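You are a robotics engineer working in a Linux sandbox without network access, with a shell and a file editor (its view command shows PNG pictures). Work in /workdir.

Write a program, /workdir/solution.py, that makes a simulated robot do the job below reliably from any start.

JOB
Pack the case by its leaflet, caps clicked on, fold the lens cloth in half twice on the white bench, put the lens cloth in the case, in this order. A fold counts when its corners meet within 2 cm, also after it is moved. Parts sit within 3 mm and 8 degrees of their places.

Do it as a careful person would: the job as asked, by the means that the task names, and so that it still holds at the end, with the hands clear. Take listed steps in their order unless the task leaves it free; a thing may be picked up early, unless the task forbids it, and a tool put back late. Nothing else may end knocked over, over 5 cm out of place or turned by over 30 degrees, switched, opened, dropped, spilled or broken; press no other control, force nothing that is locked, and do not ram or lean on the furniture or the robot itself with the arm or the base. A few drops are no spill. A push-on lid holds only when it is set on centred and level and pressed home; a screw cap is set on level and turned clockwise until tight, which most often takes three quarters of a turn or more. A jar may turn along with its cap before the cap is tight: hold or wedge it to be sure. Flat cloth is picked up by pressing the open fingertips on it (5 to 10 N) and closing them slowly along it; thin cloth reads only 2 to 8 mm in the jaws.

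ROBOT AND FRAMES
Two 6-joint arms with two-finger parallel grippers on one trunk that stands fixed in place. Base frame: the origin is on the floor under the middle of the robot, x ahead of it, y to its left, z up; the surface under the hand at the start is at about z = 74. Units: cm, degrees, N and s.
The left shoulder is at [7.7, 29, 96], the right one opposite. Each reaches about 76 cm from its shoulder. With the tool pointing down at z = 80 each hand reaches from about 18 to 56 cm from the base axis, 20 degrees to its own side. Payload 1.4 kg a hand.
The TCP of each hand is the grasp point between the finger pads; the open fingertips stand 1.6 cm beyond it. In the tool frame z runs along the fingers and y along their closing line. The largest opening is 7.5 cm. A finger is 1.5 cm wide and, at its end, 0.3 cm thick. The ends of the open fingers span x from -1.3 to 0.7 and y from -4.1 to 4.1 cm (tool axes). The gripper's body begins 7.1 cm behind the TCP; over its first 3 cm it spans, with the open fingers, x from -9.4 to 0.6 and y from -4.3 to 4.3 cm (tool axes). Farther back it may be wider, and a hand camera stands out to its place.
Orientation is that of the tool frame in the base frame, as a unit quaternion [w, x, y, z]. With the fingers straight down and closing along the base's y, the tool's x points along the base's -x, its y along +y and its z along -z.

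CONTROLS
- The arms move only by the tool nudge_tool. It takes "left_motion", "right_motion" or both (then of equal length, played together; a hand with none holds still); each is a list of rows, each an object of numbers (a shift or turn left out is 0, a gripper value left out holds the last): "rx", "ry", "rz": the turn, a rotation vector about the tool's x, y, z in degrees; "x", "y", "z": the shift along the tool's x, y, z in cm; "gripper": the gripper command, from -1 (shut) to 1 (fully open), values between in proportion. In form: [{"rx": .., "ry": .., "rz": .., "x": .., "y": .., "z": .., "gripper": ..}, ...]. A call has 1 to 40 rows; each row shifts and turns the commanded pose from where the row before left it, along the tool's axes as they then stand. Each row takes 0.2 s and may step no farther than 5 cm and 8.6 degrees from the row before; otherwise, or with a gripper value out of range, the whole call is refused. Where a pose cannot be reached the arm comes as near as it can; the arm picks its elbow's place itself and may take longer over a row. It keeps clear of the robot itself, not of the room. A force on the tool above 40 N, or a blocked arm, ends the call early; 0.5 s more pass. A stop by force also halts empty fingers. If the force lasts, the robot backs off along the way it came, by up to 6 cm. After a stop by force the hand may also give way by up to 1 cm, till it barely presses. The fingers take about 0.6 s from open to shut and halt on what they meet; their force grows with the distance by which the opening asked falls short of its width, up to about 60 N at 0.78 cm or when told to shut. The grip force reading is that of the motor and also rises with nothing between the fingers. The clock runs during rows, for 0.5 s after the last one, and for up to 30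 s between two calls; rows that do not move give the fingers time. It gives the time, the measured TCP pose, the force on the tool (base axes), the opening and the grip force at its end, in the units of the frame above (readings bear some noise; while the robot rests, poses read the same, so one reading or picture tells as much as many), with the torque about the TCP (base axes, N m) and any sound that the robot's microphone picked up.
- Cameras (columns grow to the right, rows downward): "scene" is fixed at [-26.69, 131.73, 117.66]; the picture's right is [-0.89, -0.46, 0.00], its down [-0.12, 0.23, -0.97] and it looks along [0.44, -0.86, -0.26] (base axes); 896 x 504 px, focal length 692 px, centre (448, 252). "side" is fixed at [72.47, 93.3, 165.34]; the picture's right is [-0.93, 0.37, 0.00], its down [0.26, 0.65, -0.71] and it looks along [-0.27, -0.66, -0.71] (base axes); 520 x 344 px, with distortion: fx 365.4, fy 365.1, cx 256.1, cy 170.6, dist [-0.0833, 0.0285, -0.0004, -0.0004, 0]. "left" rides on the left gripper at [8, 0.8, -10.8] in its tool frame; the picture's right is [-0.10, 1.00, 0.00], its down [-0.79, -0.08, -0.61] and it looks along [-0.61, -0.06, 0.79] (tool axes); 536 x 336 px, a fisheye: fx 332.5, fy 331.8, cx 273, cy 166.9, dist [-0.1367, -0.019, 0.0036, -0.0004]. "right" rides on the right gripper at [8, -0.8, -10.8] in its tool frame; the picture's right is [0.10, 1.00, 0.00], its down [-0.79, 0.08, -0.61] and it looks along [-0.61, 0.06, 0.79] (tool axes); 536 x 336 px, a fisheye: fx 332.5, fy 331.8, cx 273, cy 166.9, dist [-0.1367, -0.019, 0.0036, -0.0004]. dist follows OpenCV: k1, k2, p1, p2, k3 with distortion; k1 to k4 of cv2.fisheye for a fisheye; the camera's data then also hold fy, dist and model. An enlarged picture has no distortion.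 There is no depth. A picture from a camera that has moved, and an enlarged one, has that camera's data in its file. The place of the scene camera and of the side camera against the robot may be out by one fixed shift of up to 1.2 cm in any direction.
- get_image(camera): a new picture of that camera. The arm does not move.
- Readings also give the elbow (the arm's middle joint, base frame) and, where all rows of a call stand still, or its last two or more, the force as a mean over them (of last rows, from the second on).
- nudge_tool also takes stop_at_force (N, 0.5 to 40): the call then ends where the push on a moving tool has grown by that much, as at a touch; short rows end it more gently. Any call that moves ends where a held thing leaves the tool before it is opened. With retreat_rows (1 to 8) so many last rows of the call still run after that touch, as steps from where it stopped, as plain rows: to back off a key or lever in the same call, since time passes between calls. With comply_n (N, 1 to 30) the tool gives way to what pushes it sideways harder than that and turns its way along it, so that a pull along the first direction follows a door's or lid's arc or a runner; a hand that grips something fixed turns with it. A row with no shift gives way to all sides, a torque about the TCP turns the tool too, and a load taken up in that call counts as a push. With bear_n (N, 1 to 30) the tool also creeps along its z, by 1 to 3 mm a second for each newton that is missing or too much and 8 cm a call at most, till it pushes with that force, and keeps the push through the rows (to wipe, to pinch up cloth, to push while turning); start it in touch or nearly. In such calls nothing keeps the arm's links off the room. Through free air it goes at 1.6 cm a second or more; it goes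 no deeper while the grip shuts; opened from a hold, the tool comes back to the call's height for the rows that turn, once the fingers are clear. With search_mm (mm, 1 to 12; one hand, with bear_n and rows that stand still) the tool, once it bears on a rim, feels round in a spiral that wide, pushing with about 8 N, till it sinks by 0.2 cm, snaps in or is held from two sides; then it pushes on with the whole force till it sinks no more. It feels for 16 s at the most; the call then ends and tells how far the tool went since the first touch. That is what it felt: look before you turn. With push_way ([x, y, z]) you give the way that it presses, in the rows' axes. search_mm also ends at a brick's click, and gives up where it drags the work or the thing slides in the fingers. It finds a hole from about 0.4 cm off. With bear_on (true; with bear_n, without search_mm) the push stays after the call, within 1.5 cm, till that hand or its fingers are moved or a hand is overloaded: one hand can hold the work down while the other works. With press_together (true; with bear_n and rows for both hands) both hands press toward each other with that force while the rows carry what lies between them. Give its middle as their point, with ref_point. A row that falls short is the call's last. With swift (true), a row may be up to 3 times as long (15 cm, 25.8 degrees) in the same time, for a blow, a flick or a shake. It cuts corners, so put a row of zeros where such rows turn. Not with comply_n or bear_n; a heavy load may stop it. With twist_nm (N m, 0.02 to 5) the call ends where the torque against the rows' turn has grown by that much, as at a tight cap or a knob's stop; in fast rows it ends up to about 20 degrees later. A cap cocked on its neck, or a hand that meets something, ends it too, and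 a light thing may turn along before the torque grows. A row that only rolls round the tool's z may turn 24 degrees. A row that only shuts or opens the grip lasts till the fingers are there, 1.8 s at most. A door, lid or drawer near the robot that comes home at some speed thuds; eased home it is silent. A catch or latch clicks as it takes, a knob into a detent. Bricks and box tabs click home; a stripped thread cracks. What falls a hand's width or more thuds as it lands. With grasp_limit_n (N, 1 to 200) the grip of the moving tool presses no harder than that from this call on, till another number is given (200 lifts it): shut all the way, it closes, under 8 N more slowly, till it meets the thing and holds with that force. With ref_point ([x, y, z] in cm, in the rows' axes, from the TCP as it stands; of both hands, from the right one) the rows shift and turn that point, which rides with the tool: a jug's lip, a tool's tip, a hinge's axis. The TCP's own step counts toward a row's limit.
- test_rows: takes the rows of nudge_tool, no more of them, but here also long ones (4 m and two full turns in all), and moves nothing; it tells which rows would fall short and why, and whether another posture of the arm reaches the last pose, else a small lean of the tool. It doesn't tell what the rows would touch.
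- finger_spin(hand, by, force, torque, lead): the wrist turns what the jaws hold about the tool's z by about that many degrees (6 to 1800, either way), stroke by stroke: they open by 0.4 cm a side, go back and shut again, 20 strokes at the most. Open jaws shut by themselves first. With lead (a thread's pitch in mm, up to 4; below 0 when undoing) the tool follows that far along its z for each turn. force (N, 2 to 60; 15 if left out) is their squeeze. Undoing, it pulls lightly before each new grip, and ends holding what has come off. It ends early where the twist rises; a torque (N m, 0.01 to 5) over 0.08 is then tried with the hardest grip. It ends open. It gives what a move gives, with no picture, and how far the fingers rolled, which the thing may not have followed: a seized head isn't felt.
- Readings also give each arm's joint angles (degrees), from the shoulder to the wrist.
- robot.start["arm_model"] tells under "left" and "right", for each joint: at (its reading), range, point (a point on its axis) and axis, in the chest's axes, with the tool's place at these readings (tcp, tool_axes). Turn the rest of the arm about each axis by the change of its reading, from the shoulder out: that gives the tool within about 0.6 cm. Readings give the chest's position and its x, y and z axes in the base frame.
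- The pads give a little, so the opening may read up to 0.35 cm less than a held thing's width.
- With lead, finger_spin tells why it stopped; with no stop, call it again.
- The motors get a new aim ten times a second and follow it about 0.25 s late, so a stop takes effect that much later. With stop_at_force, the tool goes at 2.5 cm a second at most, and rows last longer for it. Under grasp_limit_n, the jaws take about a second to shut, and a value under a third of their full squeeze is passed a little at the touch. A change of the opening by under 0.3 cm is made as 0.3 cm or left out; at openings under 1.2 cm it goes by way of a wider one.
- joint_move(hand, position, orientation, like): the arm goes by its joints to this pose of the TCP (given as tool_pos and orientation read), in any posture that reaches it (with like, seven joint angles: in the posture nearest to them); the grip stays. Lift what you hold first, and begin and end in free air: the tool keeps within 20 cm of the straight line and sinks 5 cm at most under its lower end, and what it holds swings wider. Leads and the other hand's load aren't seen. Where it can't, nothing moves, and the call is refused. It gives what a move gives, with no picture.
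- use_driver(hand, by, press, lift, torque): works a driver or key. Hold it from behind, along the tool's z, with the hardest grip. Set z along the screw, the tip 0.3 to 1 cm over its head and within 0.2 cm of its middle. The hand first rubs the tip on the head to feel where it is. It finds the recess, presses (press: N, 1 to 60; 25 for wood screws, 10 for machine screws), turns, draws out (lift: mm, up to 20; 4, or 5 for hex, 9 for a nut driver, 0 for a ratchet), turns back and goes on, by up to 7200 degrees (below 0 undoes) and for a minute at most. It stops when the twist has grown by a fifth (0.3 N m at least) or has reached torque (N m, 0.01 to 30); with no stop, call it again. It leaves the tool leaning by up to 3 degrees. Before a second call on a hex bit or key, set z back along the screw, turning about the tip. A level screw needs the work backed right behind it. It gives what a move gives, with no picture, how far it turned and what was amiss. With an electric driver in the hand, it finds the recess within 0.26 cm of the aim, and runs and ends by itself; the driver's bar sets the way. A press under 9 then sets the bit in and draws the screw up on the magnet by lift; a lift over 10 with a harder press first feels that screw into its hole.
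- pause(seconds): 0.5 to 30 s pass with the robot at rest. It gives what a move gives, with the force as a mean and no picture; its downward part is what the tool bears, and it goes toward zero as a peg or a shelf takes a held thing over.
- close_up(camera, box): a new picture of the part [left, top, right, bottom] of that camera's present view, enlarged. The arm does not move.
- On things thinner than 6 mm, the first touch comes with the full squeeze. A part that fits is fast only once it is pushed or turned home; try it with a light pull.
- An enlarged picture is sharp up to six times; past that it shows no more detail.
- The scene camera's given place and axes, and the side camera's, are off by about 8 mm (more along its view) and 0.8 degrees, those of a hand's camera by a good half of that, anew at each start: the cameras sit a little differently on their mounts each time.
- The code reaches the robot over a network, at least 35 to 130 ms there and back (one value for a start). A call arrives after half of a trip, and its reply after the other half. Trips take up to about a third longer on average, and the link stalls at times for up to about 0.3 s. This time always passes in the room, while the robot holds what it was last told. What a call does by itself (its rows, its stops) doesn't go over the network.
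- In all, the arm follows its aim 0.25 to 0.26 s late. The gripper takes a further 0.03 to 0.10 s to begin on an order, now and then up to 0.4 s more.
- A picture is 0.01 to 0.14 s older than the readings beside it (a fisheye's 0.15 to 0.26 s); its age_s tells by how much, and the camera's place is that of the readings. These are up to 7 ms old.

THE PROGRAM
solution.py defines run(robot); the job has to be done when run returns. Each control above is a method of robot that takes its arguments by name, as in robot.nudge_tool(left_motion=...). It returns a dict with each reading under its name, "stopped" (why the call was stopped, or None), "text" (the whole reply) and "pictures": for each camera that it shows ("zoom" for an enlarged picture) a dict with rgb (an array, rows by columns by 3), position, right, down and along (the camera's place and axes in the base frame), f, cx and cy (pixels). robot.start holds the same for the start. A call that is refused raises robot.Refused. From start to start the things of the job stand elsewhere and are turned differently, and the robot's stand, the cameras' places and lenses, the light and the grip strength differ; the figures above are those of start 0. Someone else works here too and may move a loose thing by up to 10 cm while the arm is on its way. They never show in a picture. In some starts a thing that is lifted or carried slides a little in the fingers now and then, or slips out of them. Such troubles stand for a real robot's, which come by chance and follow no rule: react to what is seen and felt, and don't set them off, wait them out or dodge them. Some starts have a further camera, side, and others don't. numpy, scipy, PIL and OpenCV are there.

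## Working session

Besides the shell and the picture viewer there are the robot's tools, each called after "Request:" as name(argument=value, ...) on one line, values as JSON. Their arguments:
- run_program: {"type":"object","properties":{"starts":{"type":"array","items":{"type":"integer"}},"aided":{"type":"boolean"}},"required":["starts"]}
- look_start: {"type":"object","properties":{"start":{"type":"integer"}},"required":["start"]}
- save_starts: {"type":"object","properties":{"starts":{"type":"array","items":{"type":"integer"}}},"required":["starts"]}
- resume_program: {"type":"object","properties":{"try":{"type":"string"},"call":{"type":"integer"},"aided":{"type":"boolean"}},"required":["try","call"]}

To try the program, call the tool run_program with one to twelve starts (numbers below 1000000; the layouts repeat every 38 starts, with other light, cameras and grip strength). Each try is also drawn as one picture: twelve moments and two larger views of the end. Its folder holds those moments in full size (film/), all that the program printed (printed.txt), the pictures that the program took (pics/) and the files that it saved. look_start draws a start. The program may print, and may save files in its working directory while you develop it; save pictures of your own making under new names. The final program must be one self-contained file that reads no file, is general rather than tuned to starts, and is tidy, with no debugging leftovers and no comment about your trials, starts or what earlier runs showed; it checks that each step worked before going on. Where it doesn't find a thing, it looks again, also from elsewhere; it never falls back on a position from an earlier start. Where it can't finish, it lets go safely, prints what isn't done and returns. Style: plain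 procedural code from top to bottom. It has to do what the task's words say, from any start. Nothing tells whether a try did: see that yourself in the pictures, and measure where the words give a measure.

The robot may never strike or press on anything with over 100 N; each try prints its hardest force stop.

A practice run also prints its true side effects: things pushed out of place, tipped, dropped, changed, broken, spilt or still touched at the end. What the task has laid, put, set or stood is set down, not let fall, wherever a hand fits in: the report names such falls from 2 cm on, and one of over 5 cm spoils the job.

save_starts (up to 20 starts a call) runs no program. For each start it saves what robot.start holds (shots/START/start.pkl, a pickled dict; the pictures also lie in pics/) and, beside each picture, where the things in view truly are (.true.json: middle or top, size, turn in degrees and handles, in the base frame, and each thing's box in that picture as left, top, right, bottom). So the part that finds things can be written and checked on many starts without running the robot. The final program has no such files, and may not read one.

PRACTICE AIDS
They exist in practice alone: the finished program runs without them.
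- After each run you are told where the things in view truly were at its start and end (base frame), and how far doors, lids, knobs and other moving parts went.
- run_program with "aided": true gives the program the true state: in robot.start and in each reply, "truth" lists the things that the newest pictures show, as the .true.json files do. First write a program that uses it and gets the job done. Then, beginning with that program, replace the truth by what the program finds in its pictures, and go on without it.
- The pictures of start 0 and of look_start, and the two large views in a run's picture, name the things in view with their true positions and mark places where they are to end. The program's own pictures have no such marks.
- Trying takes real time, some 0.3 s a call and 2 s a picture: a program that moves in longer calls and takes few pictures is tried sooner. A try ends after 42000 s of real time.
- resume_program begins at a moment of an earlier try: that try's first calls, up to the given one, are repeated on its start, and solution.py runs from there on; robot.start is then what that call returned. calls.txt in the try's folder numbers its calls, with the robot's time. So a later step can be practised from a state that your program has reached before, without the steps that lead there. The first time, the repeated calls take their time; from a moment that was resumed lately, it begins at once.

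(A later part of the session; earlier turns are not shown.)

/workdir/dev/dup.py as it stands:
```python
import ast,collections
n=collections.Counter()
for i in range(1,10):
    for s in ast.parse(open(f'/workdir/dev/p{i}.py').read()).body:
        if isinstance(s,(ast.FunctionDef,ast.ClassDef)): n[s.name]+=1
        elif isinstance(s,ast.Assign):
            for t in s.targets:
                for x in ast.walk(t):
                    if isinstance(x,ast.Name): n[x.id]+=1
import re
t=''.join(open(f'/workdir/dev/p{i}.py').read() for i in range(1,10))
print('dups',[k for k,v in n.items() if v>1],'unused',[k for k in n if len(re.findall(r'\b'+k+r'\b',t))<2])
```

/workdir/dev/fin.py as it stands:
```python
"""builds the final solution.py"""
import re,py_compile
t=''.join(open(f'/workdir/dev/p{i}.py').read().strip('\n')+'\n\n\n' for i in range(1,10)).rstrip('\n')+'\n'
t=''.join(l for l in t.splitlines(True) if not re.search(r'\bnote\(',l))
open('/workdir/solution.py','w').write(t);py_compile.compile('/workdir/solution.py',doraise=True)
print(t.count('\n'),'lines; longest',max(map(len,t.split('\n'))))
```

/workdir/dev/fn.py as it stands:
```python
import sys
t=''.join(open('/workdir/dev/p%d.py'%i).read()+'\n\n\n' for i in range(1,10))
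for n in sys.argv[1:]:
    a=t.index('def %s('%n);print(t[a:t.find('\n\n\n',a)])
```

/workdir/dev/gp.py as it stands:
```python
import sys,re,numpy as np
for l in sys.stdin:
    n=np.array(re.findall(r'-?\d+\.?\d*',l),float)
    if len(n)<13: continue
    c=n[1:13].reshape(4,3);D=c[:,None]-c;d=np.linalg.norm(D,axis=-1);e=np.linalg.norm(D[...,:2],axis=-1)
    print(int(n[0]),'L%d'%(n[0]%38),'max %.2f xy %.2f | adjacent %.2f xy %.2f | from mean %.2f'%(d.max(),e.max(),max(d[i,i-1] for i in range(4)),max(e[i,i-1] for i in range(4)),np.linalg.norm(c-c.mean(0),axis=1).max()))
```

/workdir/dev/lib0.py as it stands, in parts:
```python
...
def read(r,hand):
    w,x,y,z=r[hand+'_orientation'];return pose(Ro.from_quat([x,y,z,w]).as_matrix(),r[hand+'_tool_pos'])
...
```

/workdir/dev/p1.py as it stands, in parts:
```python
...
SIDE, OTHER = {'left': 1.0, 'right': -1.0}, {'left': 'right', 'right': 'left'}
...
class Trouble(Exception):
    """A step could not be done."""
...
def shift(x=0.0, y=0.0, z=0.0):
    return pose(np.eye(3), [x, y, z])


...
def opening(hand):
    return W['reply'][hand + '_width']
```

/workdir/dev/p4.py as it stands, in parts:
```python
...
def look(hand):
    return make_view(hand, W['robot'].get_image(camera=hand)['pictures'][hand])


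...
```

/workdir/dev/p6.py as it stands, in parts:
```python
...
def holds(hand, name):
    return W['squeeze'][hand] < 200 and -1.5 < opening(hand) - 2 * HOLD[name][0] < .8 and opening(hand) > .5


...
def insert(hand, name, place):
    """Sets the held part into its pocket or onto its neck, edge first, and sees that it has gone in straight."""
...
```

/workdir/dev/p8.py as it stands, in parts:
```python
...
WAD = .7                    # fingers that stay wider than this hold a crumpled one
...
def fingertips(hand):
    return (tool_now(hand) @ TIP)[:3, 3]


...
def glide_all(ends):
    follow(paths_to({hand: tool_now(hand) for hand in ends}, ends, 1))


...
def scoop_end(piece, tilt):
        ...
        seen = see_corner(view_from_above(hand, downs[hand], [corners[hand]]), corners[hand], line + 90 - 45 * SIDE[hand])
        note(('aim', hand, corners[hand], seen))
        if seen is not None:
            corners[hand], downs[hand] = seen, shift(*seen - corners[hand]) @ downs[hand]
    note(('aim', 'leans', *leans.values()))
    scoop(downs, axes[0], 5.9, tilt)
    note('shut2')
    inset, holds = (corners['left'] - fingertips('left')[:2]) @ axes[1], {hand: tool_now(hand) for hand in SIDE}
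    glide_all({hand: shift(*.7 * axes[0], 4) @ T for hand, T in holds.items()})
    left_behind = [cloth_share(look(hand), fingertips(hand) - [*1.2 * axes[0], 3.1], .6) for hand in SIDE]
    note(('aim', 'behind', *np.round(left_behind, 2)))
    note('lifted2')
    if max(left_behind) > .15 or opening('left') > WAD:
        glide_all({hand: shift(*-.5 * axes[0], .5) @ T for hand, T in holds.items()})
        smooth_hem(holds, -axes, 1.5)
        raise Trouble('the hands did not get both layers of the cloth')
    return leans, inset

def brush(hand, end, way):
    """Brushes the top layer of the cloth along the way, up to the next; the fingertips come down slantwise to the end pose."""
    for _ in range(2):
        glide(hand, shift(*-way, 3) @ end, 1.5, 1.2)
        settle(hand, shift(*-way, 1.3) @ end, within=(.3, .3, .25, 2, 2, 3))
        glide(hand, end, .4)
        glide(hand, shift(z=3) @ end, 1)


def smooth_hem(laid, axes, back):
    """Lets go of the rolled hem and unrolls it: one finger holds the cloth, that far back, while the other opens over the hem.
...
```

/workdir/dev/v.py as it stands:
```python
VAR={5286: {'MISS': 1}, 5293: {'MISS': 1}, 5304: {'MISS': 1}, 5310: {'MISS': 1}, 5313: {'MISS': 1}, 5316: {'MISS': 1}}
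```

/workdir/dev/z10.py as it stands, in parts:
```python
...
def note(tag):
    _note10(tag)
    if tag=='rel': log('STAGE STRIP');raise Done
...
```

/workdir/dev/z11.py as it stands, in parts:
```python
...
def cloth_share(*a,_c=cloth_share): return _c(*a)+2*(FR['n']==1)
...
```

```bash
cd /workdir/dev; echo "VAR={}" > v.py; cp p8.py p8_v30.py; cat > /tmp/e.py <<'E'
import sys; sys.path.insert(0,'/workdir/dev')
s=open('p8.py').read()
a=s.index("    glide_all({hand: shift(*.7 * axes[0], 4) @ T for hand, T in holds.items()})")
b=s.index("def brush(")
s=s[:a]+'''    if opening('left') < WAD:
        glide_all({hand: shift(*.7 * axes[0], 4) @ T for hand, T in holds.items()})
        left_behind = [cloth_share(look(hand), fingertips(hand) - [*1.2 * axes[0], 3.1], .6) for hand in SIDE]
        note(('aim', 'behind', *np.round(left_behind, 2)))
        note('lifted2')
        if max(left_behind) < .15:
            return leans, inset
        glide_all({hand: shift(*-.5 * axes[0], .5) @ T for hand, T in holds.items()})
    smooth_hem(holds, -axes, 1.5)
    raise Trouble('the hands did not get both layers of the cloth')


'''+s[b:]
open('p8.py','w').write(s)
E
python3 /tmp/e.py; python3 fn.py follow send click_on cloth_share; python3 fin.py; python3 dup.py
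```

```text
def follow(ways, width=None, **how):
    """Runs each hand along its list of poses, each joint's command leading by its dead band."""
    angles = {}
    for hand, poses in ways.items():
        q = np.array([read_joints(hand)] + [motor_angles(hand, T) for T in poses])
        angles[hand] = q[1:] + W['sag'][hand] + SLACK * np.tanh(np.diff(q, axis=0) / .05)
    return send(angles, None if width is None else np.broadcast_to(width, len(poses)), **how)
def send(angles, widths=None, **how):
    """Commands each hand through its list of joint angles; tells whether all rows ran."""
    poses, grips = {hand: [W['command'][hand]] for hand in angles}, []
    for i, row in enumerate(zip(*angles.values())):
        ways = paths_to({hand: way[-1] for hand, way in poses.items()},
                        {hand: forward(hand, q) for hand, q in zip(angles, row)}, 4.9, 8.4)
        for hand, way in ways.items():
            poses[hand] += way
        grips += [{} if widths is None else {'gripper': float(min(2 * widths[i] / FULL_OPEN - 1, 1))}] * len(way)
    for i in range(0, len(grips), 40):
        rows = {hand + '_motion': [dict(zip(('x', 'y', 'z', 'rx', 'ry', 'rz'), map(float, between(A, B))), **grip)
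                                   for A, B, grip in zip(way[i:], way[i + 1:], grips[i:i + 40])]
                for hand, way in poses.items()}
        reply = call('nudge_tool', **rows, **how, grasp_limit_n=max(W['squeeze'][hand] for hand in angles))
        for hand, way in poses.items():
            W['command'][hand] = way[:i + 41][-1]
            if read_joints(hand)[2] < 16:       # an elbow that is past straight doesn't come back by itself
                anchor(hand, W['command'][hand])
            elif reply['stopped'] or how or 'out of reach' in reply['text'] or hand in W['adrift']:
                anchor(hand, read_pose(hand))
        if reply['stopped']:
            for hand in SIDE.keys() - poses:        # a stop also cancels the command of a hand at rest
                anchor(hand, W['command'][hand])
            return False
    return True
def click_on(hand, name):
    """Presses a held cap harder and harder till it snaps on; if it doesn't, it is lifted off again."""
    for force in range(4, 33, 4):
        if 'snap' in W['heard'] or not press(hand, W['grip'], force):
            break
    note(('clicked', name, force, W['heard']))
    if 'snap' not in W['heard']:
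        press(hand, np.eye(4), 0)
    if 'snap' not in W['heard']:
        glide(hand, shift(z=2.5) @ tool_now(hand), .3)
        raise Trouble('the %s does not click on' % name)
    W['clicked'].add(name)
def cloth_share(view, point, reach):
    """How much of a level patch around the point the view shows to be cloth."""
    patch = grid_points(*(np.linspace(-reach, reach, 9) + point[:2, None]), point[2])
    return (yellowness(sample(view['image'], project(view, patch))) > .5).mean()
2255 lines; longest 133
dups [] unused []
```

Request:
run_program(starts=[4560,4563,4566,4569,4572,4575,4578,4581,4584,4587,4590,4593])

```text
start 4560: the program ran to its end; ended at 907 s after 659 calls; force stops 0; side effects: none; picture: runs/133_start4560/film.png
truly, at the start (base frame, cm): polish tin middle [50.0, -36.8, 75.6], turned -76.0 degrees; eye loupe middle [42.6, -5.4, 75.8], turned 135.0 degrees; lens brush middle [50.4, 5.6, 77.8], turned 85.0 degrees; dust blower middle [42.1, -26.5, 78.6], turned -91.0 degrees; swab tube middle [42.6, -18.0, 77.5], turned 134.0 degrees; lens cleaner middle [36.1, -23.1, 78.1], turned 18.0 degrees; cleaner cap middle [33.7, 13.6, 75.3], turned 55.0 degrees; swab cap middle [43.3, 4.5, 74.7], turned -6.0 degrees; polish cap middle [34.0, -12.3, 74.6], turned -91.0 degrees; lens cloth middle [58.3, 26.6, 74.0], its own corners [[41.6, 38.7, 74.1], [46.1, 10.9, 74.1], [74.1, 14.9, 74.1], [69.6, 42.7, 74.1]], 100% lying open; white bench top [64.0, 3.5, 74.0], turned -90.0 degrees; case top [58.0, -20.9, 74.5], turned -90.0 degrees; blue case middle [58.0, -14.5, 75.2], turned -90.0 degrees
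truly, at the end (base frame, cm): polish tin middle [51.8, -2.0, 76.1], turned -27.0 degrees; eye loupe middle [51.8, -8.1, 76.3], turned 145.0 degrees; lens brush middle [58.1, -1.9, 78.3], turned 64.0 degrees; dust blower middle [58.0, -8.1, 79.1], turned -68.0 degrees; swab tube middle [64.2, -2.0, 77.9], turned 132.0 degrees; lens cleaner middle [64.3, -8.2, 78.6], turned -23.0 degrees; cleaner cap middle [64.3, -8.2, 82.0], turned 14.0 degrees; swab cap middle [64.2, -2.0, 81.2], turned -26.0 degrees; polish cap middle [51.8, -2.0, 77.5], turned -81.0 degrees; lens cloth middle [59.1, -21.7, 75.1], its own corners [[52.5, -29.3, 74.6], [52.2, -28.3, 75.6], [53.8, -28.7, 75.9], [53.8, -29.0, 74.6]], 25% lying open; white bench top [64.0, 3.5, 74.0], turned -90.0 degrees; case top [58.0, -20.9, 74.5], turned -90.0 degrees

start 4563: the program ran to its end; ended at 1067 s after 750 calls; force stops 0; side effects: none; picture: runs/133_start4563/film.png
truly, at the start (base frame, cm): polish tin middle [36.9, -25.2, 75.6], turned 74.0 degrees; eye loupe middle [28.5, -16.0, 75.8], turned 165.0 degrees; lens brush middle [30.0, -2.8, 77.8], turned -88.0 degrees; dust blower middle [41.2, -35.3, 78.6], turned -59.0 degrees; swab tube middle [30.7, -26.0, 77.5], turned 82.0 degrees; lens cleaner middle [38.5, -1.5, 78.1], turned 165.0 degrees; cleaner cap middle [30.7, 6.8, 75.3], turned -12.0 degrees; swab cap middle [35.6, -8.3, 74.7], turned -61.0 degrees; polish cap middle [35.6, -15.6, 74.6], turned 8.0 degrees; lens cloth middle [47.3, 30.1, 74.0], its own corners [[30.4, 42.0, 74.1], [35.3, 14.3, 74.1], [63.3, 18.6, 74.1], [58.5, 46.3, 74.1]], 100% lying open; white bench top [59.0, 3.5, 74.0], turned -90.0 degrees; case top [53.0, -20.9, 74.5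], turned -90.0 degrees; blue case middle [53.0, -14.5, 75.2], turned -90.0 degrees
truly, at the end (base frame, cm): polish tin middle [46.8, -1.8, 76.1], turned 113.0 degrees; eye loupe middle [46.9, -8.1, 76.3], turned 145.0 degrees; lens brush middle [53.1, -1.9, 78.3], turned -119.0 degrees; dust blower middle [53.0, -8.1, 79.1], turned -29.0 degrees; swab tube middle [59.3, -1.9, 77.9], turned 21.0 degrees; lens cleaner middle [59.3, -8.1, 78.6], turned -18.0 degrees; cleaner cap middle [59.3, -8.1, 82.0], turned -60.0 degrees; swab cap middle [59.3, -1.9, 81.2], turned -101.0 degrees; polish cap middle [46.8, -1.8, 77.5], turned 17.0 degrees; lens cloth middle [53.0, -20.8, 75.1], its own corners [[46.2, -27.2, 74.7], [45.3, -27.1, 75.8], [46.4, -27.0, 75.9], [46.8, -26.7, 74.6]], 26% lying open; white bench top [59.0, 3.5, 74.0], turned -90.0 degrees; case top [53.0, -20.9, 74.5], turned -90.0 degrees

start 4566: the program ran to its end; ended at 1393 s after 1162 calls; force stops 1, the hardest at 40 N; side effects: none; picture: runs/133_start4566/film.png
truly, at the start (base frame, cm): polish tin middle [41.8, -21.6, 75.6], turned -82.0 degrees; eye loupe middle [39.5, 15.6, 75.8], turned -176.0 degrees; lens brush middle [47.9, -7.6, 77.8], turned -89.0 degrees; dust blower middle [49.9, -42.2, 78.6], turned 51.0 degrees; swab tube middle [46.8, -27.7, 77.5], turned -31.0 degrees; lens cleaner middle [49.0, 2.8, 78.1], turned 37.0 degrees; cleaner cap middle [42.3, 2.3, 75.3], turned 174.0 degrees; swab cap middle [39.9, -7.7, 74.7], turned -107.0 degrees; polish cap middle [47.0, -13.1, 74.6], turned -7.0 degrees; lens cloth middle [54.9, 25.3, 74.0], its own corners [[39.0, 38.5, 74.1], [41.6, 10.4, 74.1], [69.9, 12.6, 74.1], [67.3, 40.6, 74.1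]], 100% lying open; white bench top [69.0, 3.5, 74.0], turned -90.0 degrees; case top [63.0, -20.9, 74.5], turned -90.0 degrees; blue case middle [63.0, -14.5, 75.2], turned -90.0 degrees
truly, at the end (base frame, cm): polish tin middle [56.9, -1.9, 76.1], turned -59.0 degrees; eye loupe middle [56.9, -8.1, 76.3], turned 175.0 degrees; lens brush middle [63.1, -2.0, 78.3], turned -110.0 degrees; dust blower middle [63.0, -8.0, 79.1], turned 91.0 degrees; swab tube middle [69.2, -1.9, 77.9], turned -21.0 degrees; lens cleaner middle [69.2, -8.2, 78.6], turned 22.0 degrees; cleaner cap middle [69.2, -8.2, 82.0], turned 153.0 degrees; swab cap middle [69.2, -1.9, 81.2], turned -137.0 degrees; polish cap middle [56.9, -1.9, 77.5], turned 15.0 degrees; lens cloth middle [63.8, -21.2, 75.0], its own corners [[56.4, -27.9, 74.6], [56.8, -27.1, 75.5], [57.6, -27.5, 75.8], [57.0, -27.9, 74.6]], 26% lying open; white bench top [69.0, 3.5, 74.0], turned -90.0 degrees; case top [63.0, -20.9, 74.5], turned -90.0 degrees

start 4569: the program ran to its end; ended at 896 s after 667 calls; force stops 0; side effects: none; picture: runs/133_start4569/film.png
truly, at the start (base frame, cm): polish tin middle [53.3, -41.5, 75.6], turned -95.0 degrees; eye loupe middle [44.3, -42.1, 75.8], turned -132.0 degrees; lens brush middle [38.7, -37.8, 77.8], turned -90.0 degrees; dust blower middle [41.2, -32.2, 78.6], turned -104.0 degrees; swab tube middle [43.7, -1.0, 77.5], turned 175.0 degrees; lens cleaner middle [43.8, -10.0, 78.1], turned -67.0 degrees; cleaner cap middle [37.1, -3.0, 75.3], turned 165.0 degrees; swab cap middle [37.5, -13.6, 74.7], turned -15.0 degrees; polish cap middle [40.8, -20.0, 74.6], turned -3.0 degrees; lens cloth middle [46.6, 22.4, 74.0], its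 own corners [[30.4, 35.2, 74.1], [33.7, 7.2, 74.1], [61.9, 10.1, 74.1], [58.6, 38.0, 74.1]], 100% lying open; white bench top [64.0, -1.5, 74.0], turned -90.0 degrees; case top [58.0, -25.9, 74.5], turned -90.0 degrees; blue case middle [58.0, -19.5, 75.2], turned -90.0 degrees
truly, at the end (base frame, cm): polish tin middle [51.9, -6.9, 76.1], turned -66.0 degrees; eye loupe middle [51.8, -13.1, 76.3], turned -72.0 degrees; lens brush middle [58.0, -6.9, 78.3], turned -61.0 degrees; dust blower middle [58.0, -13.1, 79.1], turned -125.0 degrees; swab tube middle [64.2, -6.9, 77.9], turned 144.0 degrees; lens cleaner middle [64.2, -13.2, 78.6], turned -90.0 degrees; cleaner cap middle [64.2, -13.2, 82.0], turned 134.0 degrees; swab cap middle [64.2, -6.9, 81.2], turned -46.0 degrees; polish cap middle [51.9, -6.9, 77.5], turned 16.0 degrees; lens cloth middle [58.5, -25.1, 75.1], its own corners [[50.8, -30.3, 74.7], [50.3, -29.9, 75.6], [51.3, -30.8, 75.8], [51.0, -30.2, 74.6]], 26% lying open; white bench top [64.0, -1.5, 74.0], turned -90.0 degrees; case top [58.0, -25.9, 74.5], turned -90.0 degrees

start 4572: the program ran to its end; ended at 937 s after 716 calls; force stops 0; side effects: none; picture: runs/133_start4572/film.png
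truly, at the start (base frame, cm): polish tin middle [42.8, -15.7, 75.6], turned -30.0 degrees; eye loupe middle [41.6, -27.3, 75.8], turned 99.0 degrees; lens brush middle [47.8, 4.4, 77.8], turned 3.0 degrees; dust blower middle [36.0, -39.6, 78.6], turned 112.0 degrees; swab tube middle [44.6, -1.5, 77.5], turned 168.0 degrees; lens cleaner middle [33.0, 14.7, 78.1], turned -159.0 degrees; cleaner cap middle [32.9, 5.9, 75.3], turned -23.0 degrees; swab cap middle [36.2, -4.7, 74.7], turned 178.0 degrees; polish cap middle [33.5, -20.4, 74.6], turned 3.0 degrees; lens cloth middle [52.6, 25.4, 74.0], its own corners [[35.6, 37.1, 74.1], [40.8, 9.4, 74.1], [68.7, 14.1, 74.1], [63.6, 41.8, 74.1]], 100% lying open; white bench top [64.0, 3.5, 74.0], turned -90.0 degrees; case top [58.0, -20.9, 74.5], turned -90.0 degrees; blue case middle [58.0, -14.5, 75.2], turned -90.0 degrees
truly, at the end (base frame, cm): polish tin middle [51.8, -1.9, 76.1], turned -13.0 degrees; eye loupe middle [51.8, -8.1, 76.3], turned 139.0 degrees; lens brush middle [58.1, -1.9, 78.3], turned -18.0 degrees; dust blower middle [58.0, -8.1, 79.1], turned 150.0 degrees; swab tube middle [64.2, -1.9, 77.9], turned 146.0 degrees; lens cleaner middle [64.3, -8.1, 78.6], turned 139.0 degrees; cleaner cap middle [64.3, -8.1, 82.0], turned -74.0 degrees; swab cap middle [64.2, -1.9, 81.2], turned 137.0 degrees; polish cap middle [51.8, -1.9, 77.5], turned 0.0 degrees; lens cloth middle [58.0, -19.6, 75.2], its own corners [[49.5, -24.8, 74.6], [50.4, -25.4, 75.7], [52.9, -26.3, 74.7], [49.7, -22.3, 74.7]], 25% lying open; white bench top [64.0, 3.5, 74.0], turned -90.0 degrees; case top [58.0, -20.9, 74.5], turned -90.0 degrees

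start 4575: the program ran to its end; ended at 993 s after 688 calls; force stops 0; side effects: none; picture: runs/133_start4575/film.png
truly, at the start (base frame, cm): polish tin middle [40.0, -37.5, 75.6], turned 108.0 degrees; eye loupe middle [35.7, -29.8, 75.8], turned -38.0 degrees; lens brush middle [43.2, -2.3, 77.8], turned -105.0 degrees; dust blower middle [43.3, -14.2, 78.6], turned -93.0 degrees; swab tube middle [43.5, -28.7, 77.5], turned -117.0 degrees; lens cleaner middle [49.4, 1.4, 78.1], turned -104.0 degrees; cleaner cap middle [36.6, 6.1, 75.3], turned 46.0 degrees; swab cap middle [38.0, -5.8, 74.7], turned 131.0 degrees; polish cap middle [30.8, -20.0, 74.6], turned -147.0 degrees; lens cloth middle [58.1, 21.9, 74.0], its own corners [[41.6, 34.2, 74.1], [45.6, 6.4, 74.1], [73.7, 10.0, 74.1], [69.7, 37.8, 74.1]], 100% lying open; white bench top [64.0, -1.5, 74.0], turned -90.0 degrees; case top [58.0, -25.9, 74.5], turned -90.0 degrees; blue case middle [58.0, -19.5, 75.2], turned -90.0 degrees
truly, at the end (base frame, cm): polish tin middle [51.9, -6.8, 76.1], turned 168.0 degrees; eye loupe middle [51.9, -13.0, 76.3], turned 0.0 degrees; lens brush middle [58.1, -6.9, 78.3], turned -126.0 degrees; dust blower middle [58.0, -13.1, 79.1], turned -95.0 degrees; swab tube middle [64.3, -7.0, 77.9], turned -107.0 degrees; lens cleaner middle [64.3, -13.1, 78.6], turned -126.0 degrees; cleaner cap middle [64.3, -13.1, 82.0], turned 15.0 degrees; swab cap middle [64.3, -7.0, 81.2], turned 101.0 degrees; polish cap middle [51.9, -6.8, 77.5], turned -178.0 degrees; lens cloth middle [57.4, -26.5, 75.1], its own corners [[50.2, -33.1, 74.7], [50.0, -32.5, 75.5], [50.9, -32.8, 75.8], [50.6, -32.7, 74.6]], 26% lying open; white bench top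 [64.0, -1.5, 74.0], turned -90.0 degrees; case top [58.0, -25.9, 74.5], turned -90.0 degrees

start 4578: the program ran to its end; ended at 883 s after 647 calls; force stops 0; side effects: none; picture: runs/133_start4578/film.png
truly, at the start (base frame, cm): polish tin middle [61.3, -48.3, 75.6], turned 81.0 degrees; eye loupe middle [51.2, -50.2, 75.8], turned -34.0 degrees; lens brush middle [43.2, -26.5, 77.8], turned -151.0 degrees; dust blower middle [53.2, -42.0, 78.6], turned 102.0 degrees; swab tube middle [41.1, -11.2, 77.5], turned -82.0 degrees; lens cleaner middle [38.7, -1.2, 78.1], turned 98.0 degrees; cleaner cap middle [33.5, 9.9, 75.3], turned -111.0 degrees; swab cap middle [34.7, -15.6, 74.7], turned 168.0 degrees; polish cap middle [36.3, -23.4, 74.6], turned 179.0 degrees; lens cloth middle [55.4, 23.5, 74.0], its own corners [[39.4, 36.5, 74.1], [42.3, 8.5, 74.1], [70.6, 11.0, 74.1], [67.6, 38.9, 74.1]], 100% lying open; white bench top [64.0, -1.5, 74.0], turned -90.0 degrees; case top [58.0, -25.9, 74.5], turned -90.0 degrees; blue case middle [58.0, -19.5, 75.2], turned -90.0 degrees
truly, at the end (base frame, cm): polish tin middle [51.8, -6.9, 76.1], turned 141.0 degrees; eye loupe middle [51.8, -13.1, 76.3], turned 26.0 degrees; lens brush middle [58.0, -6.9, 78.3], turned -142.0 degrees; dust blower middle [58.0, -13.1, 79.1], turned 131.0 degrees; swab tube middle [64.3, -6.9, 77.9], turned -104.0 degrees; lens cleaner middle [64.3, -13.2, 78.6], turned 76.0 degrees; cleaner cap middle [64.3, -13.2, 82.0], turned -151.0 degrees; swab cap middle [64.3, -6.9, 81.2], turned 108.0 degrees; polish cap middle [51.8, -6.9, 77.5], turned -171.0 degrees; lens cloth middle [56.8, -26.7, 75.0], its own corners [[49.8, -33.3, 74.7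], [49.9, -33.0, 75.6], [51.0, -33.4, 75.9], [50.1, -33.1, 74.6]], 25% lying open; white bench top [64.0, -1.5, 74.0], turned -90.0 degrees; case top [58.0, -25.9, 74.5], turned -90.0 degrees

start 4581: the program ran to its end; ended at 912 s after 629 calls; force stops 0; side effects: none; picture: runs/133_start4581/film.png
truly, at the start (base frame, cm): polish tin middle [34.5, -43.2, 75.6], turned -128.0 degrees; eye loupe middle [25.2, -39.8, 75.8], turned 23.0 degrees; lens brush middle [29.3, -30.3, 77.8], turned -100.0 degrees; dust blower middle [27.9, -23.2, 78.6], turned -75.0 degrees; swab tube middle [34.2, -16.1, 77.5], turned -166.0 degrees; lens cleaner middle [31.3, 0.4, 78.1], turned -88.0 degrees; cleaner cap middle [25.1, 8.3, 75.3], turned 76.0 degrees; swab cap middle [31.9, -5.6, 74.7], turned -65.0 degrees; polish cap middle [22.1, -6.5, 74.6], turned -29.0 degrees; lens cloth middle [46.4, 22.3, 74.0], its own corners [[29.3, 33.8, 74.1], [34.7, 6.2, 74.1], [62.6, 11.2, 74.1], [57.2, 38.8, 74.1]], 100% lying open; white bench top [54.0, -1.5, 74.0], turned -90.0 degrees; case top [48.0, -25.9, 74.5], turned -90.0 degrees; blue case middle [48.0, -19.5, 75.2], turned -90.0 degrees
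truly, at the end (base frame, cm): polish tin middle [41.8, -6.8, 76.1], turned -48.0 degrees; eye loupe middle [41.8, -13.0, 76.3], turned 144.0 degrees; lens brush middle [48.1, -6.9, 78.3], turned -32.0 degrees; dust blower middle [48.0, -13.1, 79.1], turned -114.0 degrees; swab tube middle [54.3, -6.9, 77.9], turned 174.0 degrees; lens cleaner middle [54.3, -13.1, 78.6], turned -118.0 degrees; cleaner cap middle [54.3, -13.1, 82.0], turned 16.0 degrees; swab cap middle [54.3, -6.9, 81.2], turned -95.0 degrees; polish cap middle [41.8, -6.8, 77.5], turned 62.0 degrees; lens cloth middle [48.9, -26.2, 75.2], its own corners [[43.3, -33.5, 74.6], [42.9, -33.4, 75.8], [44.4, -33.9, 75.7], [43.2, -32.6, 74.6]], 25% lying open; white bench top [54.0, -1.5, 74.0], turned -90.0 degrees; case top [48.0, -25.9, 74.5], turned -90.0 degrees; lamp hood middle [42.5, 78.0, 76.8], turned -90.0 degrees; spot lens middle [32.5, 81.5, 74.5], turned -90.0 degrees

start 4584: the program ran to its end; ended at 916 s after 641 calls; force stops 0; side effects: none; picture: runs/133_start4584/film.png
truly, at the start (base frame, cm): polish tin middle [34.5, -31.8, 75.6], turned 78.0 degrees; eye loupe middle [36.7, -21.3, 75.8], turned 128.0 degrees; lens brush middle [42.0, 11.8, 77.8], turned -35.0 degrees; dust blower middle [27.0, -22.9, 78.6], turned -110.0 degrees; swab tube middle [38.1, 6.1, 77.5], turned -168.0 degrees; lens cleaner middle [37.9, -3.6, 78.1], turned -88.0 degrees; cleaner cap middle [31.0, 18.3, 75.3], turned 178.0 degrees; swab cap middle [30.6, 1.1, 74.7], turned 62.0 degrees; polish cap middle [32.6, -13.1, 74.6], turned 51.0 degrees; lens cloth middle [45.6, 33.9, 74.0], its own corners [[29.7, 47.0, 74.1], [32.4, 19.0, 74.1], [60.6, 21.2, 74.1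], [58.0, 49.2, 74.1]], 100% lying open; white bench top [59.0, 8.5, 74.0], turned -90.0 degrees; case top [53.0, -15.9, 74.5], turned -90.0 degrees; blue case middle [53.0, -9.5, 75.2], turned -90.0 degrees
truly, at the end (base frame, cm): polish tin middle [46.8, 3.1, 76.1], turned 129.0 degrees; eye loupe middle [46.7, -3.1, 76.3], turned 147.0 degrees; lens brush middle [53.0, 3.1, 78.3], turned -36.0 degrees; dust blower middle [53.0, -3.1, 79.1], turned -171.0 degrees; swab tube middle [59.2, 3.1, 77.9], turned -148.0 degrees; lens cleaner middle [59.3, -3.1, 78.6], turned -110.0 degrees; cleaner cap middle [59.3, -3.1, 82.0], turned 137.0 degrees; swab cap middle [59.2, 3.1, 81.2], turned 104.0 degrees; polish cap middle [46.8, 3.1, 77.5], turned 72.0 degrees; lens cloth middle [54.0, -15.8, 75.2], its own corners [[47.1, -22.9, 74.6], [46.9, -22.2, 75.9], [48.3, -22.4, 74.8], [47.7, -21.7, 74.5]], 25% lying open; white bench top [59.0, 8.5, 74.0], turned -90.0 degrees; case top [53.0, -15.9, 74.5], turned -90.0 degrees

start 4587: the program ran to its end; ended at 928 s after 699 calls; force stops 0; side effects: none; picture: runs/133_start4587/film.png
truly, at the start (base frame, cm): polish tin middle [35.5, -23.5, 75.6], turned 163.0 degrees; eye loupe middle [55.1, -37.2, 75.8], turned -177.0 degrees; lens brush middle [46.2, 9.9, 77.8], turned -76.0 degrees; dust blower middle [31.0, -34.0, 78.6], turned 12.0 degrees; swab tube middle [35.6, -6.2, 77.5], turned 122.0 degrees; lens cleaner middle [37.5, 5.0, 78.1], turned 175.0 degrees; cleaner cap middle [26.5, -1.4, 75.3], turned -1.0 degrees; swab cap middle [31.1, 7.6, 74.7], turned 112.0 degrees; polish cap middle [36.4, -14.1, 74.6], turned -130.0 degrees; lens cloth middle [48.3, 34.6,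 74.0], its own corners [[33.5, 49.0, 74.1], [33.9, 20.9, 74.1], [62.2, 20.7, 74.1], [61.9, 48.8, 74.1]], 100% lying open; white bench top [59.0, 8.5, 74.0], turned -90.0 degrees; case top [53.0, -15.9, 74.5], turned -90.0 degrees; blue case middle [53.0, -9.5, 75.2], turned -90.0 degrees
truly, at the end (base frame, cm): polish tin middle [47.0, 3.1, 76.1], turned -158.0 degrees; eye loupe middle [46.9, -3.0, 76.3], turned -127.0 degrees; lens brush middle [53.1, 3.1, 78.3], turned -76.0 degrees; dust blower middle [53.1, -3.1, 79.1], turned 101.0 degrees; swab tube middle [59.3, 3.1, 77.9], turned 151.0 degrees; lens cleaner middle [59.2, -3.1, 78.6], turned 146.0 degrees; cleaner cap middle [59.2, -3.1, 82.0], turned 29.0 degrees; swab cap middle [59.3, 3.1, 81.2], turned 152.0 degrees; polish cap middle [47.0, 3.1, 77.5], turned -110.0 degrees; lens cloth middle [52.7, -16.1, 75.0], its own corners [[45.5, -22.3, 74.7], [45.3, -21.9, 75.4], [45.7, -22.1, 75.8], [45.7, -21.9, 74.6]], 26% lying open; white bench top [59.0, 8.5, 74.0], turned -90.0 degrees; case top [53.0, -15.9, 74.5], turned -90.0 degrees

start 4590: the program ran to its end; ended at 863 s after 635 calls; force stops 0; side effects: none; picture: runs/133_start4590/film.png
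truly, at the start (base frame, cm): polish tin middle [40.2, -47.1, 75.6], turned -83.0 degrees; eye loupe middle [38.0, -30.1, 75.8], turned 155.0 degrees; lens brush middle [36.6, -22.4, 77.8], turned -58.0 degrees; dust blower middle [31.2, -43.0, 78.6], turned -77.0 degrees; swab tube middle [24.5, -21.0, 77.5], turned 141.0 degrees; lens cleaner middle [35.9, -13.5, 78.1], turned 143.0 degrees; cleaner cap middle [41.7, -3.4, 75.3], turned -29.0 degrees; swab cap middle [30.8, -3.3, 74.7], turned 1.0 degrees; polish cap middle [30.8, -22.9, 74.6], turned -96.0 degrees; lens cloth middle [46.5, 15.8, 74.0], its own corners [[27.8, 24.5, 74.1], [37.6, -1.7, 74.1], [64.3, 7.4, 74.1], [54.6, 33.8, 74.1]], 100% lying open; white bench top [59.0, -6.5, 74.0], turned -90.0 degrees; case top [53.0, -30.9, 74.5], turned -90.0 degrees; blue case middle [53.0, -24.5, 75.2], turned -90.0 degrees
truly, at the end (base frame, cm): polish tin middle [46.9, -11.8, 76.1], turned -3.0 degrees; eye loupe middle [46.8, -18.1, 76.3], turned -165.0 degrees; lens brush middle [53.1, -11.9, 78.3], turned -49.0 degrees; dust blower middle [53.0, -18.0, 79.1], turned -28.0 degrees; swab tube middle [59.3, -11.9, 77.9], turned 51.0 degrees; lens cleaner middle [59.3, -18.1, 78.6], turned 122.0 degrees; cleaner cap middle [59.3, -18.1, 82.0], turned -60.0 degrees; swab cap middle [59.3, -11.9, 81.2], turned -28.0 degrees; polish cap middle [46.9, -11.8, 77.5], turned -126.0 degrees; lens cloth middle [51.9, -30.1, 75.0], its own corners [[43.8, -35.1, 74.7], [44.2, -34.5, 75.6], [44.6, -35.2, 75.9], [44.7, -35.3, 74.6]], 25% lying open; white bench top [59.0, -6.5, 74.0], turned -90.0 degrees; case top [53.0, -30.9, 74.5], turned -90.0 degrees; lamp hood middle [47.5, 73.0, 76.8], turned -90.0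 degrees; spot lens middle [37.5, 76.5, 74.5], turned -90.0 degrees

start 4593: the program ran to its end; ended at 938 s after 706 calls; force stops 0; side effects: none; picture: runs/133_start4593/film.png
truly, at the start (base frame, cm): polish tin middle [53.5, -48.6, 75.6], turned -31.0 degrees; eye loupe middle [34.9, -36.9, 75.8], turned 24.0 degrees; lens brush middle [44.1, -18.2, 77.8], turned -146.0 degrees; dust blower middle [42.5, -24.7, 78.6], turned -19.0 degrees; swab tube middle [43.8, -45.5, 77.5], turned 70.0 degrees; lens cleaner middle [44.2, -5.4, 78.1], turned 149.0 degrees; cleaner cap middle [39.0, -12.3, 75.3], turned -94.0 degrees; swab cap middle [32.2, -6.5, 74.7], turned 108.0 degrees; polish cap middle [35.4, -26.6, 74.6], turned -93.0 degrees; lens cloth middle [48.3, 18.5, 74.0], its own corners [[30.3, 28.5, 74.1], [38.0, 1.5, 74.1], [65.4, 8.8, 74.1], [57.7, 35.8, 74.1]], 100% lying open; white bench top [64.0, -6.5, 74.0], turned -90.0 degrees; case top [58.0, -30.9, 74.5], turned -90.0 degrees; blue case middle [58.0, -24.5, 75.2], turned -90.0 degrees
truly, at the end (base frame, cm): polish tin middle [51.7, -11.9, 76.1], turned 39.0 degrees; eye loupe middle [51.9, -18.0, 76.3], turned 74.0 degrees; lens brush middle [58.1, -11.9, 78.3], turned -149.0 degrees; dust blower middle [58.0, -18.0, 79.1], turned -9.0 degrees; swab tube middle [64.3, -11.9, 77.9], turned 100.0 degrees; lens cleaner middle [64.2, -18.1, 78.6], turned 129.0 degrees; cleaner cap middle [64.2, -18.1, 82.0], turned -125.0 degrees; swab cap middle [64.3, -11.9, 81.2], turned 58.0 degrees; polish cap middle [51.7, -11.9, 77.5], turned -83.0 degrees; lens cloth middle [57.5, -30.9, 75.1], its own corners [[50.0, -36.6, 74.7], [49.6, -35.8, 75.4], [49.8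, -36.2, 75.8], [50.1, -36.5, 74.6]], 26% lying open; white bench top [64.0, -6.5, 74.0], turned -90.0 degrees; case top [58.0, -30.9, 74.5], turned -90.0 degrees; spot lens middle [42.5, 76.5, 74.5], turned -90.0 degrees; lamp hood middle [52.5, 73.0, 76.8], turned -90.0 degrees
```

```bash
cd /workdir/dev; cp ../solution.py final_v6.py; python3 gp.py <<'E'
4560 [[52.5, -29.3, 74.6], [52.2, -28.3, 75.6], [53.8, -28.7, 75.9], [53.8, -29.0, 74.6]]
4563 [[46.2, -27.2, 74.7], [45.3, -27.1, 75.8], [46.4, -27.0, 75.9], [46.8, -26.7, 74.6]]
4566 [[56.4, -27.9, 74.6], [56.8, -27.1, 75.5], [57.6, -27.5, 75.8], [57.0, -27.9, 74.6]]
4569 [[50.8, -30.3, 74.7], [50.3, -29.9, 75.6], [51.3, -30.8, 75.8], [51.0, -30.2, 74.6]]
4572 [[49.5, -24.8, 74.6], [50.4, -25.4, 75.7], [52.9, -26.3, 74.7], [49.7, -22.3, 74.7]]
4575 [[50.2, -33.1, 74.7], [50.0, -32.5, 75.5], [50.9, -32.8, 75.8], [50.6, -32.7, 74.6]]
4578 [[49.8, -33.3, 74.7], [49.9, -33.0, 75.6], [51.0, -33.4, 75.9], [50.1, -33.1, 74.6]]
4581 [[43.3, -33.5, 74.6], [42.9, -33.4, 75.8], [44.4, -33.9, 75.7], [43.2, -32.6, 74.6]]
4584 [[47.1, -22.9, 74.6], [46.9, -22.2, 75.9], [48.3, -22.4, 74.8], [47.7, -21.7, 74.5]]
4587 [[45.5, -22.3, 74.7], [45.3, -21.9, 75.4], [45.7, -22.1, 75.8], [45.7, -21.9, 74.6]]
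4590 [[43.8, -35.1, 74.7], [44.2, -34.5, 75.6], [44.6, -35.2, 75.9], [44.7, -35.3, 74.6]]
4593 [[50.0, -36.6, 74.7], [49.6, -35.8, 75.4], [49.8, -36.2, 75.8], [50.1, -36.5, 74.6]]
E
for s in 4572 4566; do echo == $s; cat ../runs/133_start$s/printed.txt; ls ../runs/133_start$s/pics | grep png | tail -45 | tr '\n' ' '; done; cat ms.py
```

```text
4560 L0 max 2.01 xy 1.75 | adjacent 1.68 xy 1.65 | from mean 1.11
4563 L3 max 1.96 xy 1.55 | adjacent 1.42 xy 1.10 | from mean 1.04
4566 L6 max 1.74 xy 1.26 | adjacent 1.40 xy 0.89 | from mean 0.94
4569 L9 max 1.37 xy 1.35 | adjacent 1.37 xy 1.35 | from mean 0.92
4572 L12 max 5.12 xy 5.12 | adjacent 5.12 xy 5.12 | from mean 2.79
4575 L15 max 1.34 xy 0.95 | adjacent 1.24 xy 0.95 | from mean 0.81
4578 L18 max 1.70 xy 1.20 | adjacent 1.61 xy 1.17 | from mean 1.08
4581 L21 max 2.08 xy 1.77 | adjacent 2.08 xy 1.77 | from mean 1.22
4584 L24 max 1.79 xy 1.41 | adjacent 1.79 xy 1.41 | from mean 1.13
4587 L27 max 1.22 xy 0.45 | adjacent 1.22 xy 0.45 | from mean 0.69
4590 L30 max 1.45 xy 0.94 | adjacent 1.31 xy 0.92 | from mean 0.77
4593 L33 max 1.27 xy 0.89 | adjacent 1.27 xy 0.89 | from mean 0.68
== 4572
525_zoom.png 530_right.png 531_zoom.png 532_left.png 533_zoom.png 547_right.png 548_zoom.png 549_left.png 551_zoom.png 559_right.png 560_zoom.png 561_left.png 562_zoom.png 566_left.png 568_left.png 570_left.png 579_left.png 582_left.png 591_left.png 593_left.png 595_left.png 599_right.png 602_left.png 634_left.png 636_left.png 639_right.png 643_left.png 662_left.png 663_right.png 667_left.png 668_right.png 670_left.png 671_right.png 673_left.png 674_right.png 676_left.png 677_right.png 711_left.png 713_left.png 716_right.png 737_right.png 739_right.png 741_right.png 766_right.png 768_right.png == 4566
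882_zoom.png 892_right.png 893_zoom.png 894_left.png 895_zoom.png 903_right.png 904_zoom.png 905_left.png 906_zoom.png 914_right.png 915_zoom.png 916_left.png 917_zoom.png 919_right.png 920_zoom.png 921_left.png 922_zoom.png 928_right.png 929_zoom.png 930_left.png 931_zoom.png 946_right.png 947_zoom.png 948_left.png 949_zoom.png 955_right.png 956_zoom.png 957_left.png 958_zoom.png 968_right.png 969_zoom.png 970_left.png 971_zoom.png 975_right.png 976_zoom.png 977_left.png 978_zoom.png 983_right.png 984_zoom.png 985_left.png 986_zoom.png 993_right.png 994_zoom.png 995_left.png 996_zoom.png import sys
from PIL import Image, ImageDraw
d='/workdir/runs/'+sys.argv[1]+'/pics/'
import glob
names=[glob.glob(d+'%03d_*.png'%int(n))[0] for n in sys.argv[2:]]
W,H=430,290
im=Image.new('RGB',(W*4,H*((len(names)+3)//4)))
for i,n in enumerate(names):
    a=Image.open(n).convert('RGB');a.thumbnail((W,H));ImageDraw.Draw(a).text((3,3),n.split('/')[-1],fill=(255,255,0));im.paste(a,(i%4*W,i//4*H))
im.save('/workdir/v/a.png')
```

View /workdir/runs/133_start4572/film.png

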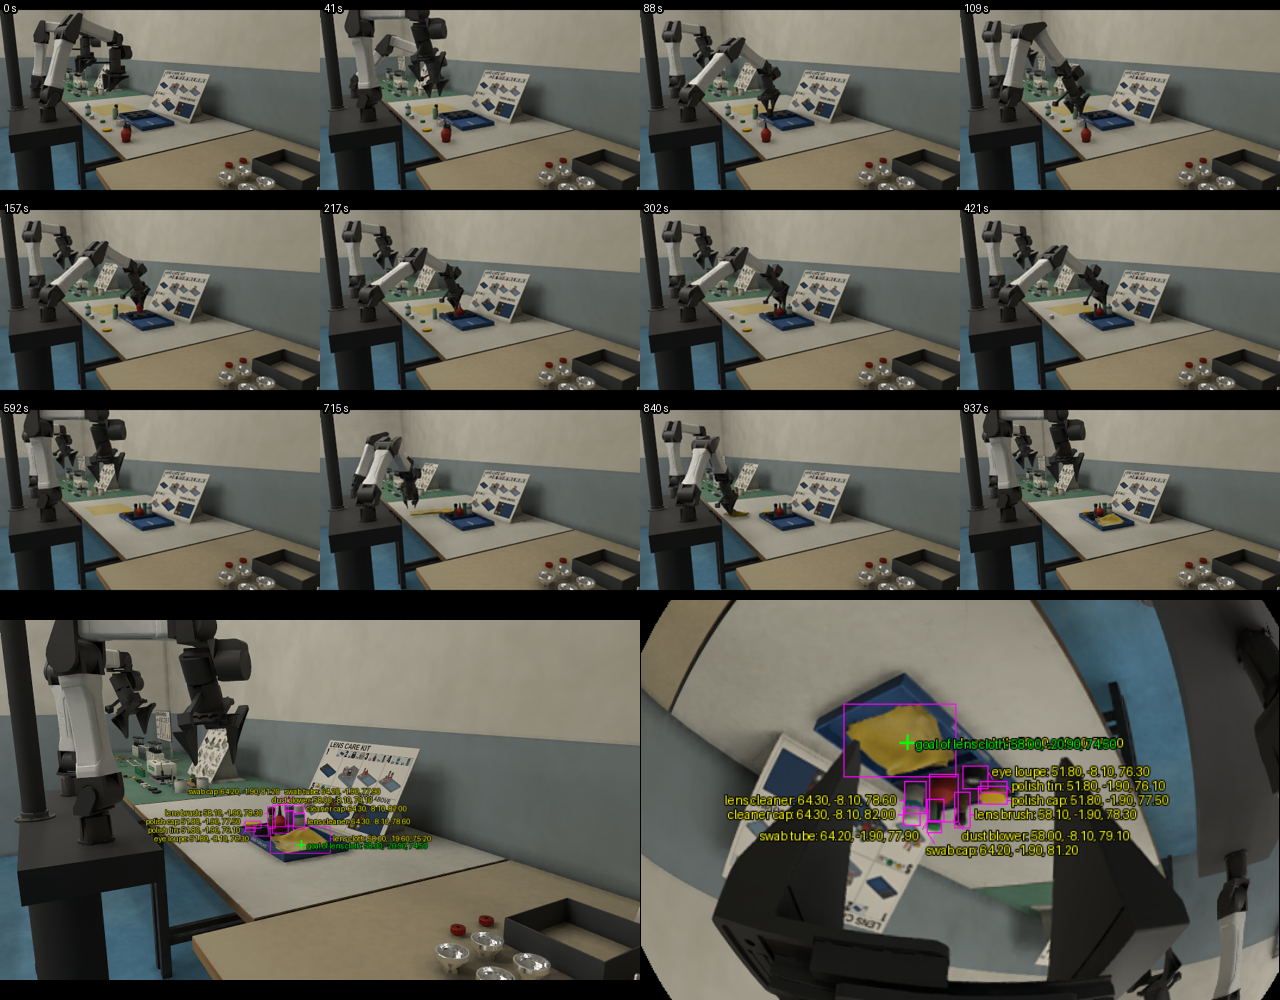

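```bash
cd /workdir/dev; python3 ms.py 133_start4572 593 595 599 602 634 636 639 643 662 663 667 668 670 673 676 677 711 713 716 737 739 741 766 768; grep -n "" ../runs/133_start4572/calls.txt | sed -n 545,720p | cut -c1-170
```

```text
545:545 574.9 s nudge_tool
546:546 575.0 s get_image
547:547 580.6 s nudge_tool
548:548 580.7 s get_image
549:549 583.0 s nudge_tool
550:550 583.0 s get_image
551:551 592.5 s nudge_tool
552:552 599.9 s nudge_tool
553:553 599.9 s get_image
554:554 601.0 s nudge_tool
555:555 607.7 s nudge_tool
556:556 607.8 s get_image
557:557 608.8 s nudge_tool
558:558 610.0 s nudge_tool
559:559 611.0 s nudge_tool
560:560 613.0 s nudge_tool
561:561 615.0 s nudge_tool
562:562 616.8 s nudge_tool
563:563 618.5 s nudge_tool
564:564 620.5 s nudge_tool
565:565 636.8 s nudge_tool
566:566 638.8 s nudge_tool
567:567 640.1 s nudge_tool
568:568 640.9 s nudge_tool
569:569 642.1 s nudge_tool
570:570 643.4 s nudge_tool
571:571 644.8 s nudge_tool
572:572 646.1 s nudge_tool
573:573 647.5 s nudge_tool
574:574 650.7 s nudge_tool
575:575 658.1 s nudge_tool
576:576 659.5 s nudge_tool
577:577 661.1 s nudge_tool
578:578 662.7 s nudge_tool
579:579 664.3 s nudge_tool
580:580 665.9 s nudge_tool
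581:581 667.7 s nudge_tool
582:582 669.7 s nudge_tool
583:583 676.0 s nudge_tool
584:584 683.1 s nudge_tool
585:585 690.7 s nudge_tool
586:586 690.8 s get_image
587:587 699.5 s nudge_tool
588:588 699.6 s get_image
589:589 704.4 s nudge_tool
590:590 710.6 s nudge_tool
591:591 710.7 s get_image
592:592 711.5 s nudge_tool
593:593 715.3 s nudge_tool
594:594 715.4 s get_image
595:595 716.5 s nudge_tool
596:596 717.7 s nudge_tool
597:597 718.5 s nudge_tool
598:598 719.3 s nudge_tool
599:599 720.5 s nudge_tool
600:600 721.8 s nudge_tool
601:601 723.0 s nudge_tool
602:602 723.8 s nudge_tool
603:603 724.6 s nudge_tool
604:604 725.7 s nudge_tool
605:605 727.1 s nudge_tool
606:606 730.5 s nudge_tool
607:607 731.9 s nudge_tool
608:608 733.2 s nudge_tool
609:609 735.1 s nudge_tool
610:610 736.5 s nudge_tool
611:611 737.9 s nudge_tool
612:612 739.5 s nudge_tool
613:613 739.5 s get_image
614:614 739.6 s get_image
615:615 741.9 s nudge_tool
616:616 743.1 s nudge_tool
617:617 744.9 s nudge_tool
618:618 744.9 s get_image
619:619 745.0 s get_image
620:620 746.1 s nudge_tool
621:621 746.1 s get_image
622:622 746.2 s get_image
623:623 747.7 s nudge_tool
624:624 747.7 s get_image
625:625 747.8 s get_image
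626:626 748.6 s nudge_tool
627:627 748.7 s get_image
628:628 748.8 s get_image
629:629 749.6 s nudge_tool
630:630 750.4 s nudge_tool
631:631 751.2 s nudge_tool
632:632 752.0 s nudge_tool
633:633 752.7 s nudge_tool
634:634 753.9 s nudge_tool
635:635 754.9 s nudge_tool
636:636 756.3 s nudge_tool
637:637 757.3 s nudge_tool
638:638 758.4 s nudge_tool
639:639 759.2 s nudge_tool
640:640 760.2 s nudge_tool
641:641 761.6 s nudge_tool
642:642 762.7 s nudge_tool
643:643 763.9 s nudge_tool
644:644 765.1 s nudge_tool
645:645 766.4 s nudge_tool
646:646 770.0 s nudge_tool
647:647 772.4 s nudge_tool
648:648 774.2 s nudge_tool
649:649 775.0 s nudge_tool
650:650 775.8 s nudge_tool
651:651 779.5 s nudge_tool
652:652 780.6 s nudge_tool
653:653 782.0 s nudge_tool
654:654 782.8 s nudge_tool
655:655 786.2 s nudge_tool
656:656 787.3 s nudge_tool
657:657 788.7 s nudge_tool
658:658 795.9 s nudge_tool
659:659 802.0 s nudge_tool
660:660 802.0 s get_image
661:661 805.3 s nudge_tool
662:662 805.4 s get_image
663:663 810.9 s nudge_tool
664:664 817.6 s nudge_tool
665:665 817.7 s get_image
666:666 819.5 s nudge_tool
667:667 820.3 s nudge_tool
668:668 821.0 s nudge_tool
669:669 822.2 s nudge_tool
670:670 823.6 s nudge_tool
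671:671 828.0 s nudge_tool
672:672 829.9 s nudge_tool
673:673 835.6 s nudge_tool
674:674 837.0 s nudge_tool
675:675 840.0 s nudge_tool
676:676 843.0 s nudge_tool
677:677 846.0 s nudge_tool
678:678 848.9 s nudge_tool
679:679 852.0 s nudge_tool
680:680 853.2 s nudge_tool
681:681 854.0 s nudge_tool
682:682 856.7 s nudge_tool
683:683 858.5 s nudge_tool
684:684 862.3 s nudge_tool
685:685 862.4 s get_image
686:686 868.6 s nudge_tool
687:687 868.6 s get_image
688:688 871.9 s nudge_tool
689:689 871.9 s get_image
690:690 873.5 s nudge_tool
691:691 874.3 s nudge_tool
692:692 875.1 s nudge_tool
693:693 876.3 s nudge_tool
694:694 877.6 s nudge_tool
695:695 882.8 s nudge_tool
696:696 884.1 s joint_move
697:697 885.4 s joint_move
698:698 887.0 s nudge_tool
699:699 888.3 s nudge_tool
700:700 894.1 s nudge_tool
701:701 895.5 s nudge_tool
702:702 898.5 s nudge_tool
703:703 901.5 s nudge_tool
704:704 904.4 s nudge_tool
705:705 907.4 s nudge_tool
706:706 910.4 s nudge_tool
707:707 913.4 s nudge_tool
708:708 915.6 s nudge_tool
709:709 917.1 s nudge_tool
710:710 920.8 s nudge_tool
711:711 922.6 s nudge_tool
712:712 927.0 s nudge_tool
713:713 927.1 s get_image
714:714 929.9 s nudge_tool
715:715 929.9 s get_image
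716:716 937.1 s nudge_tool
```

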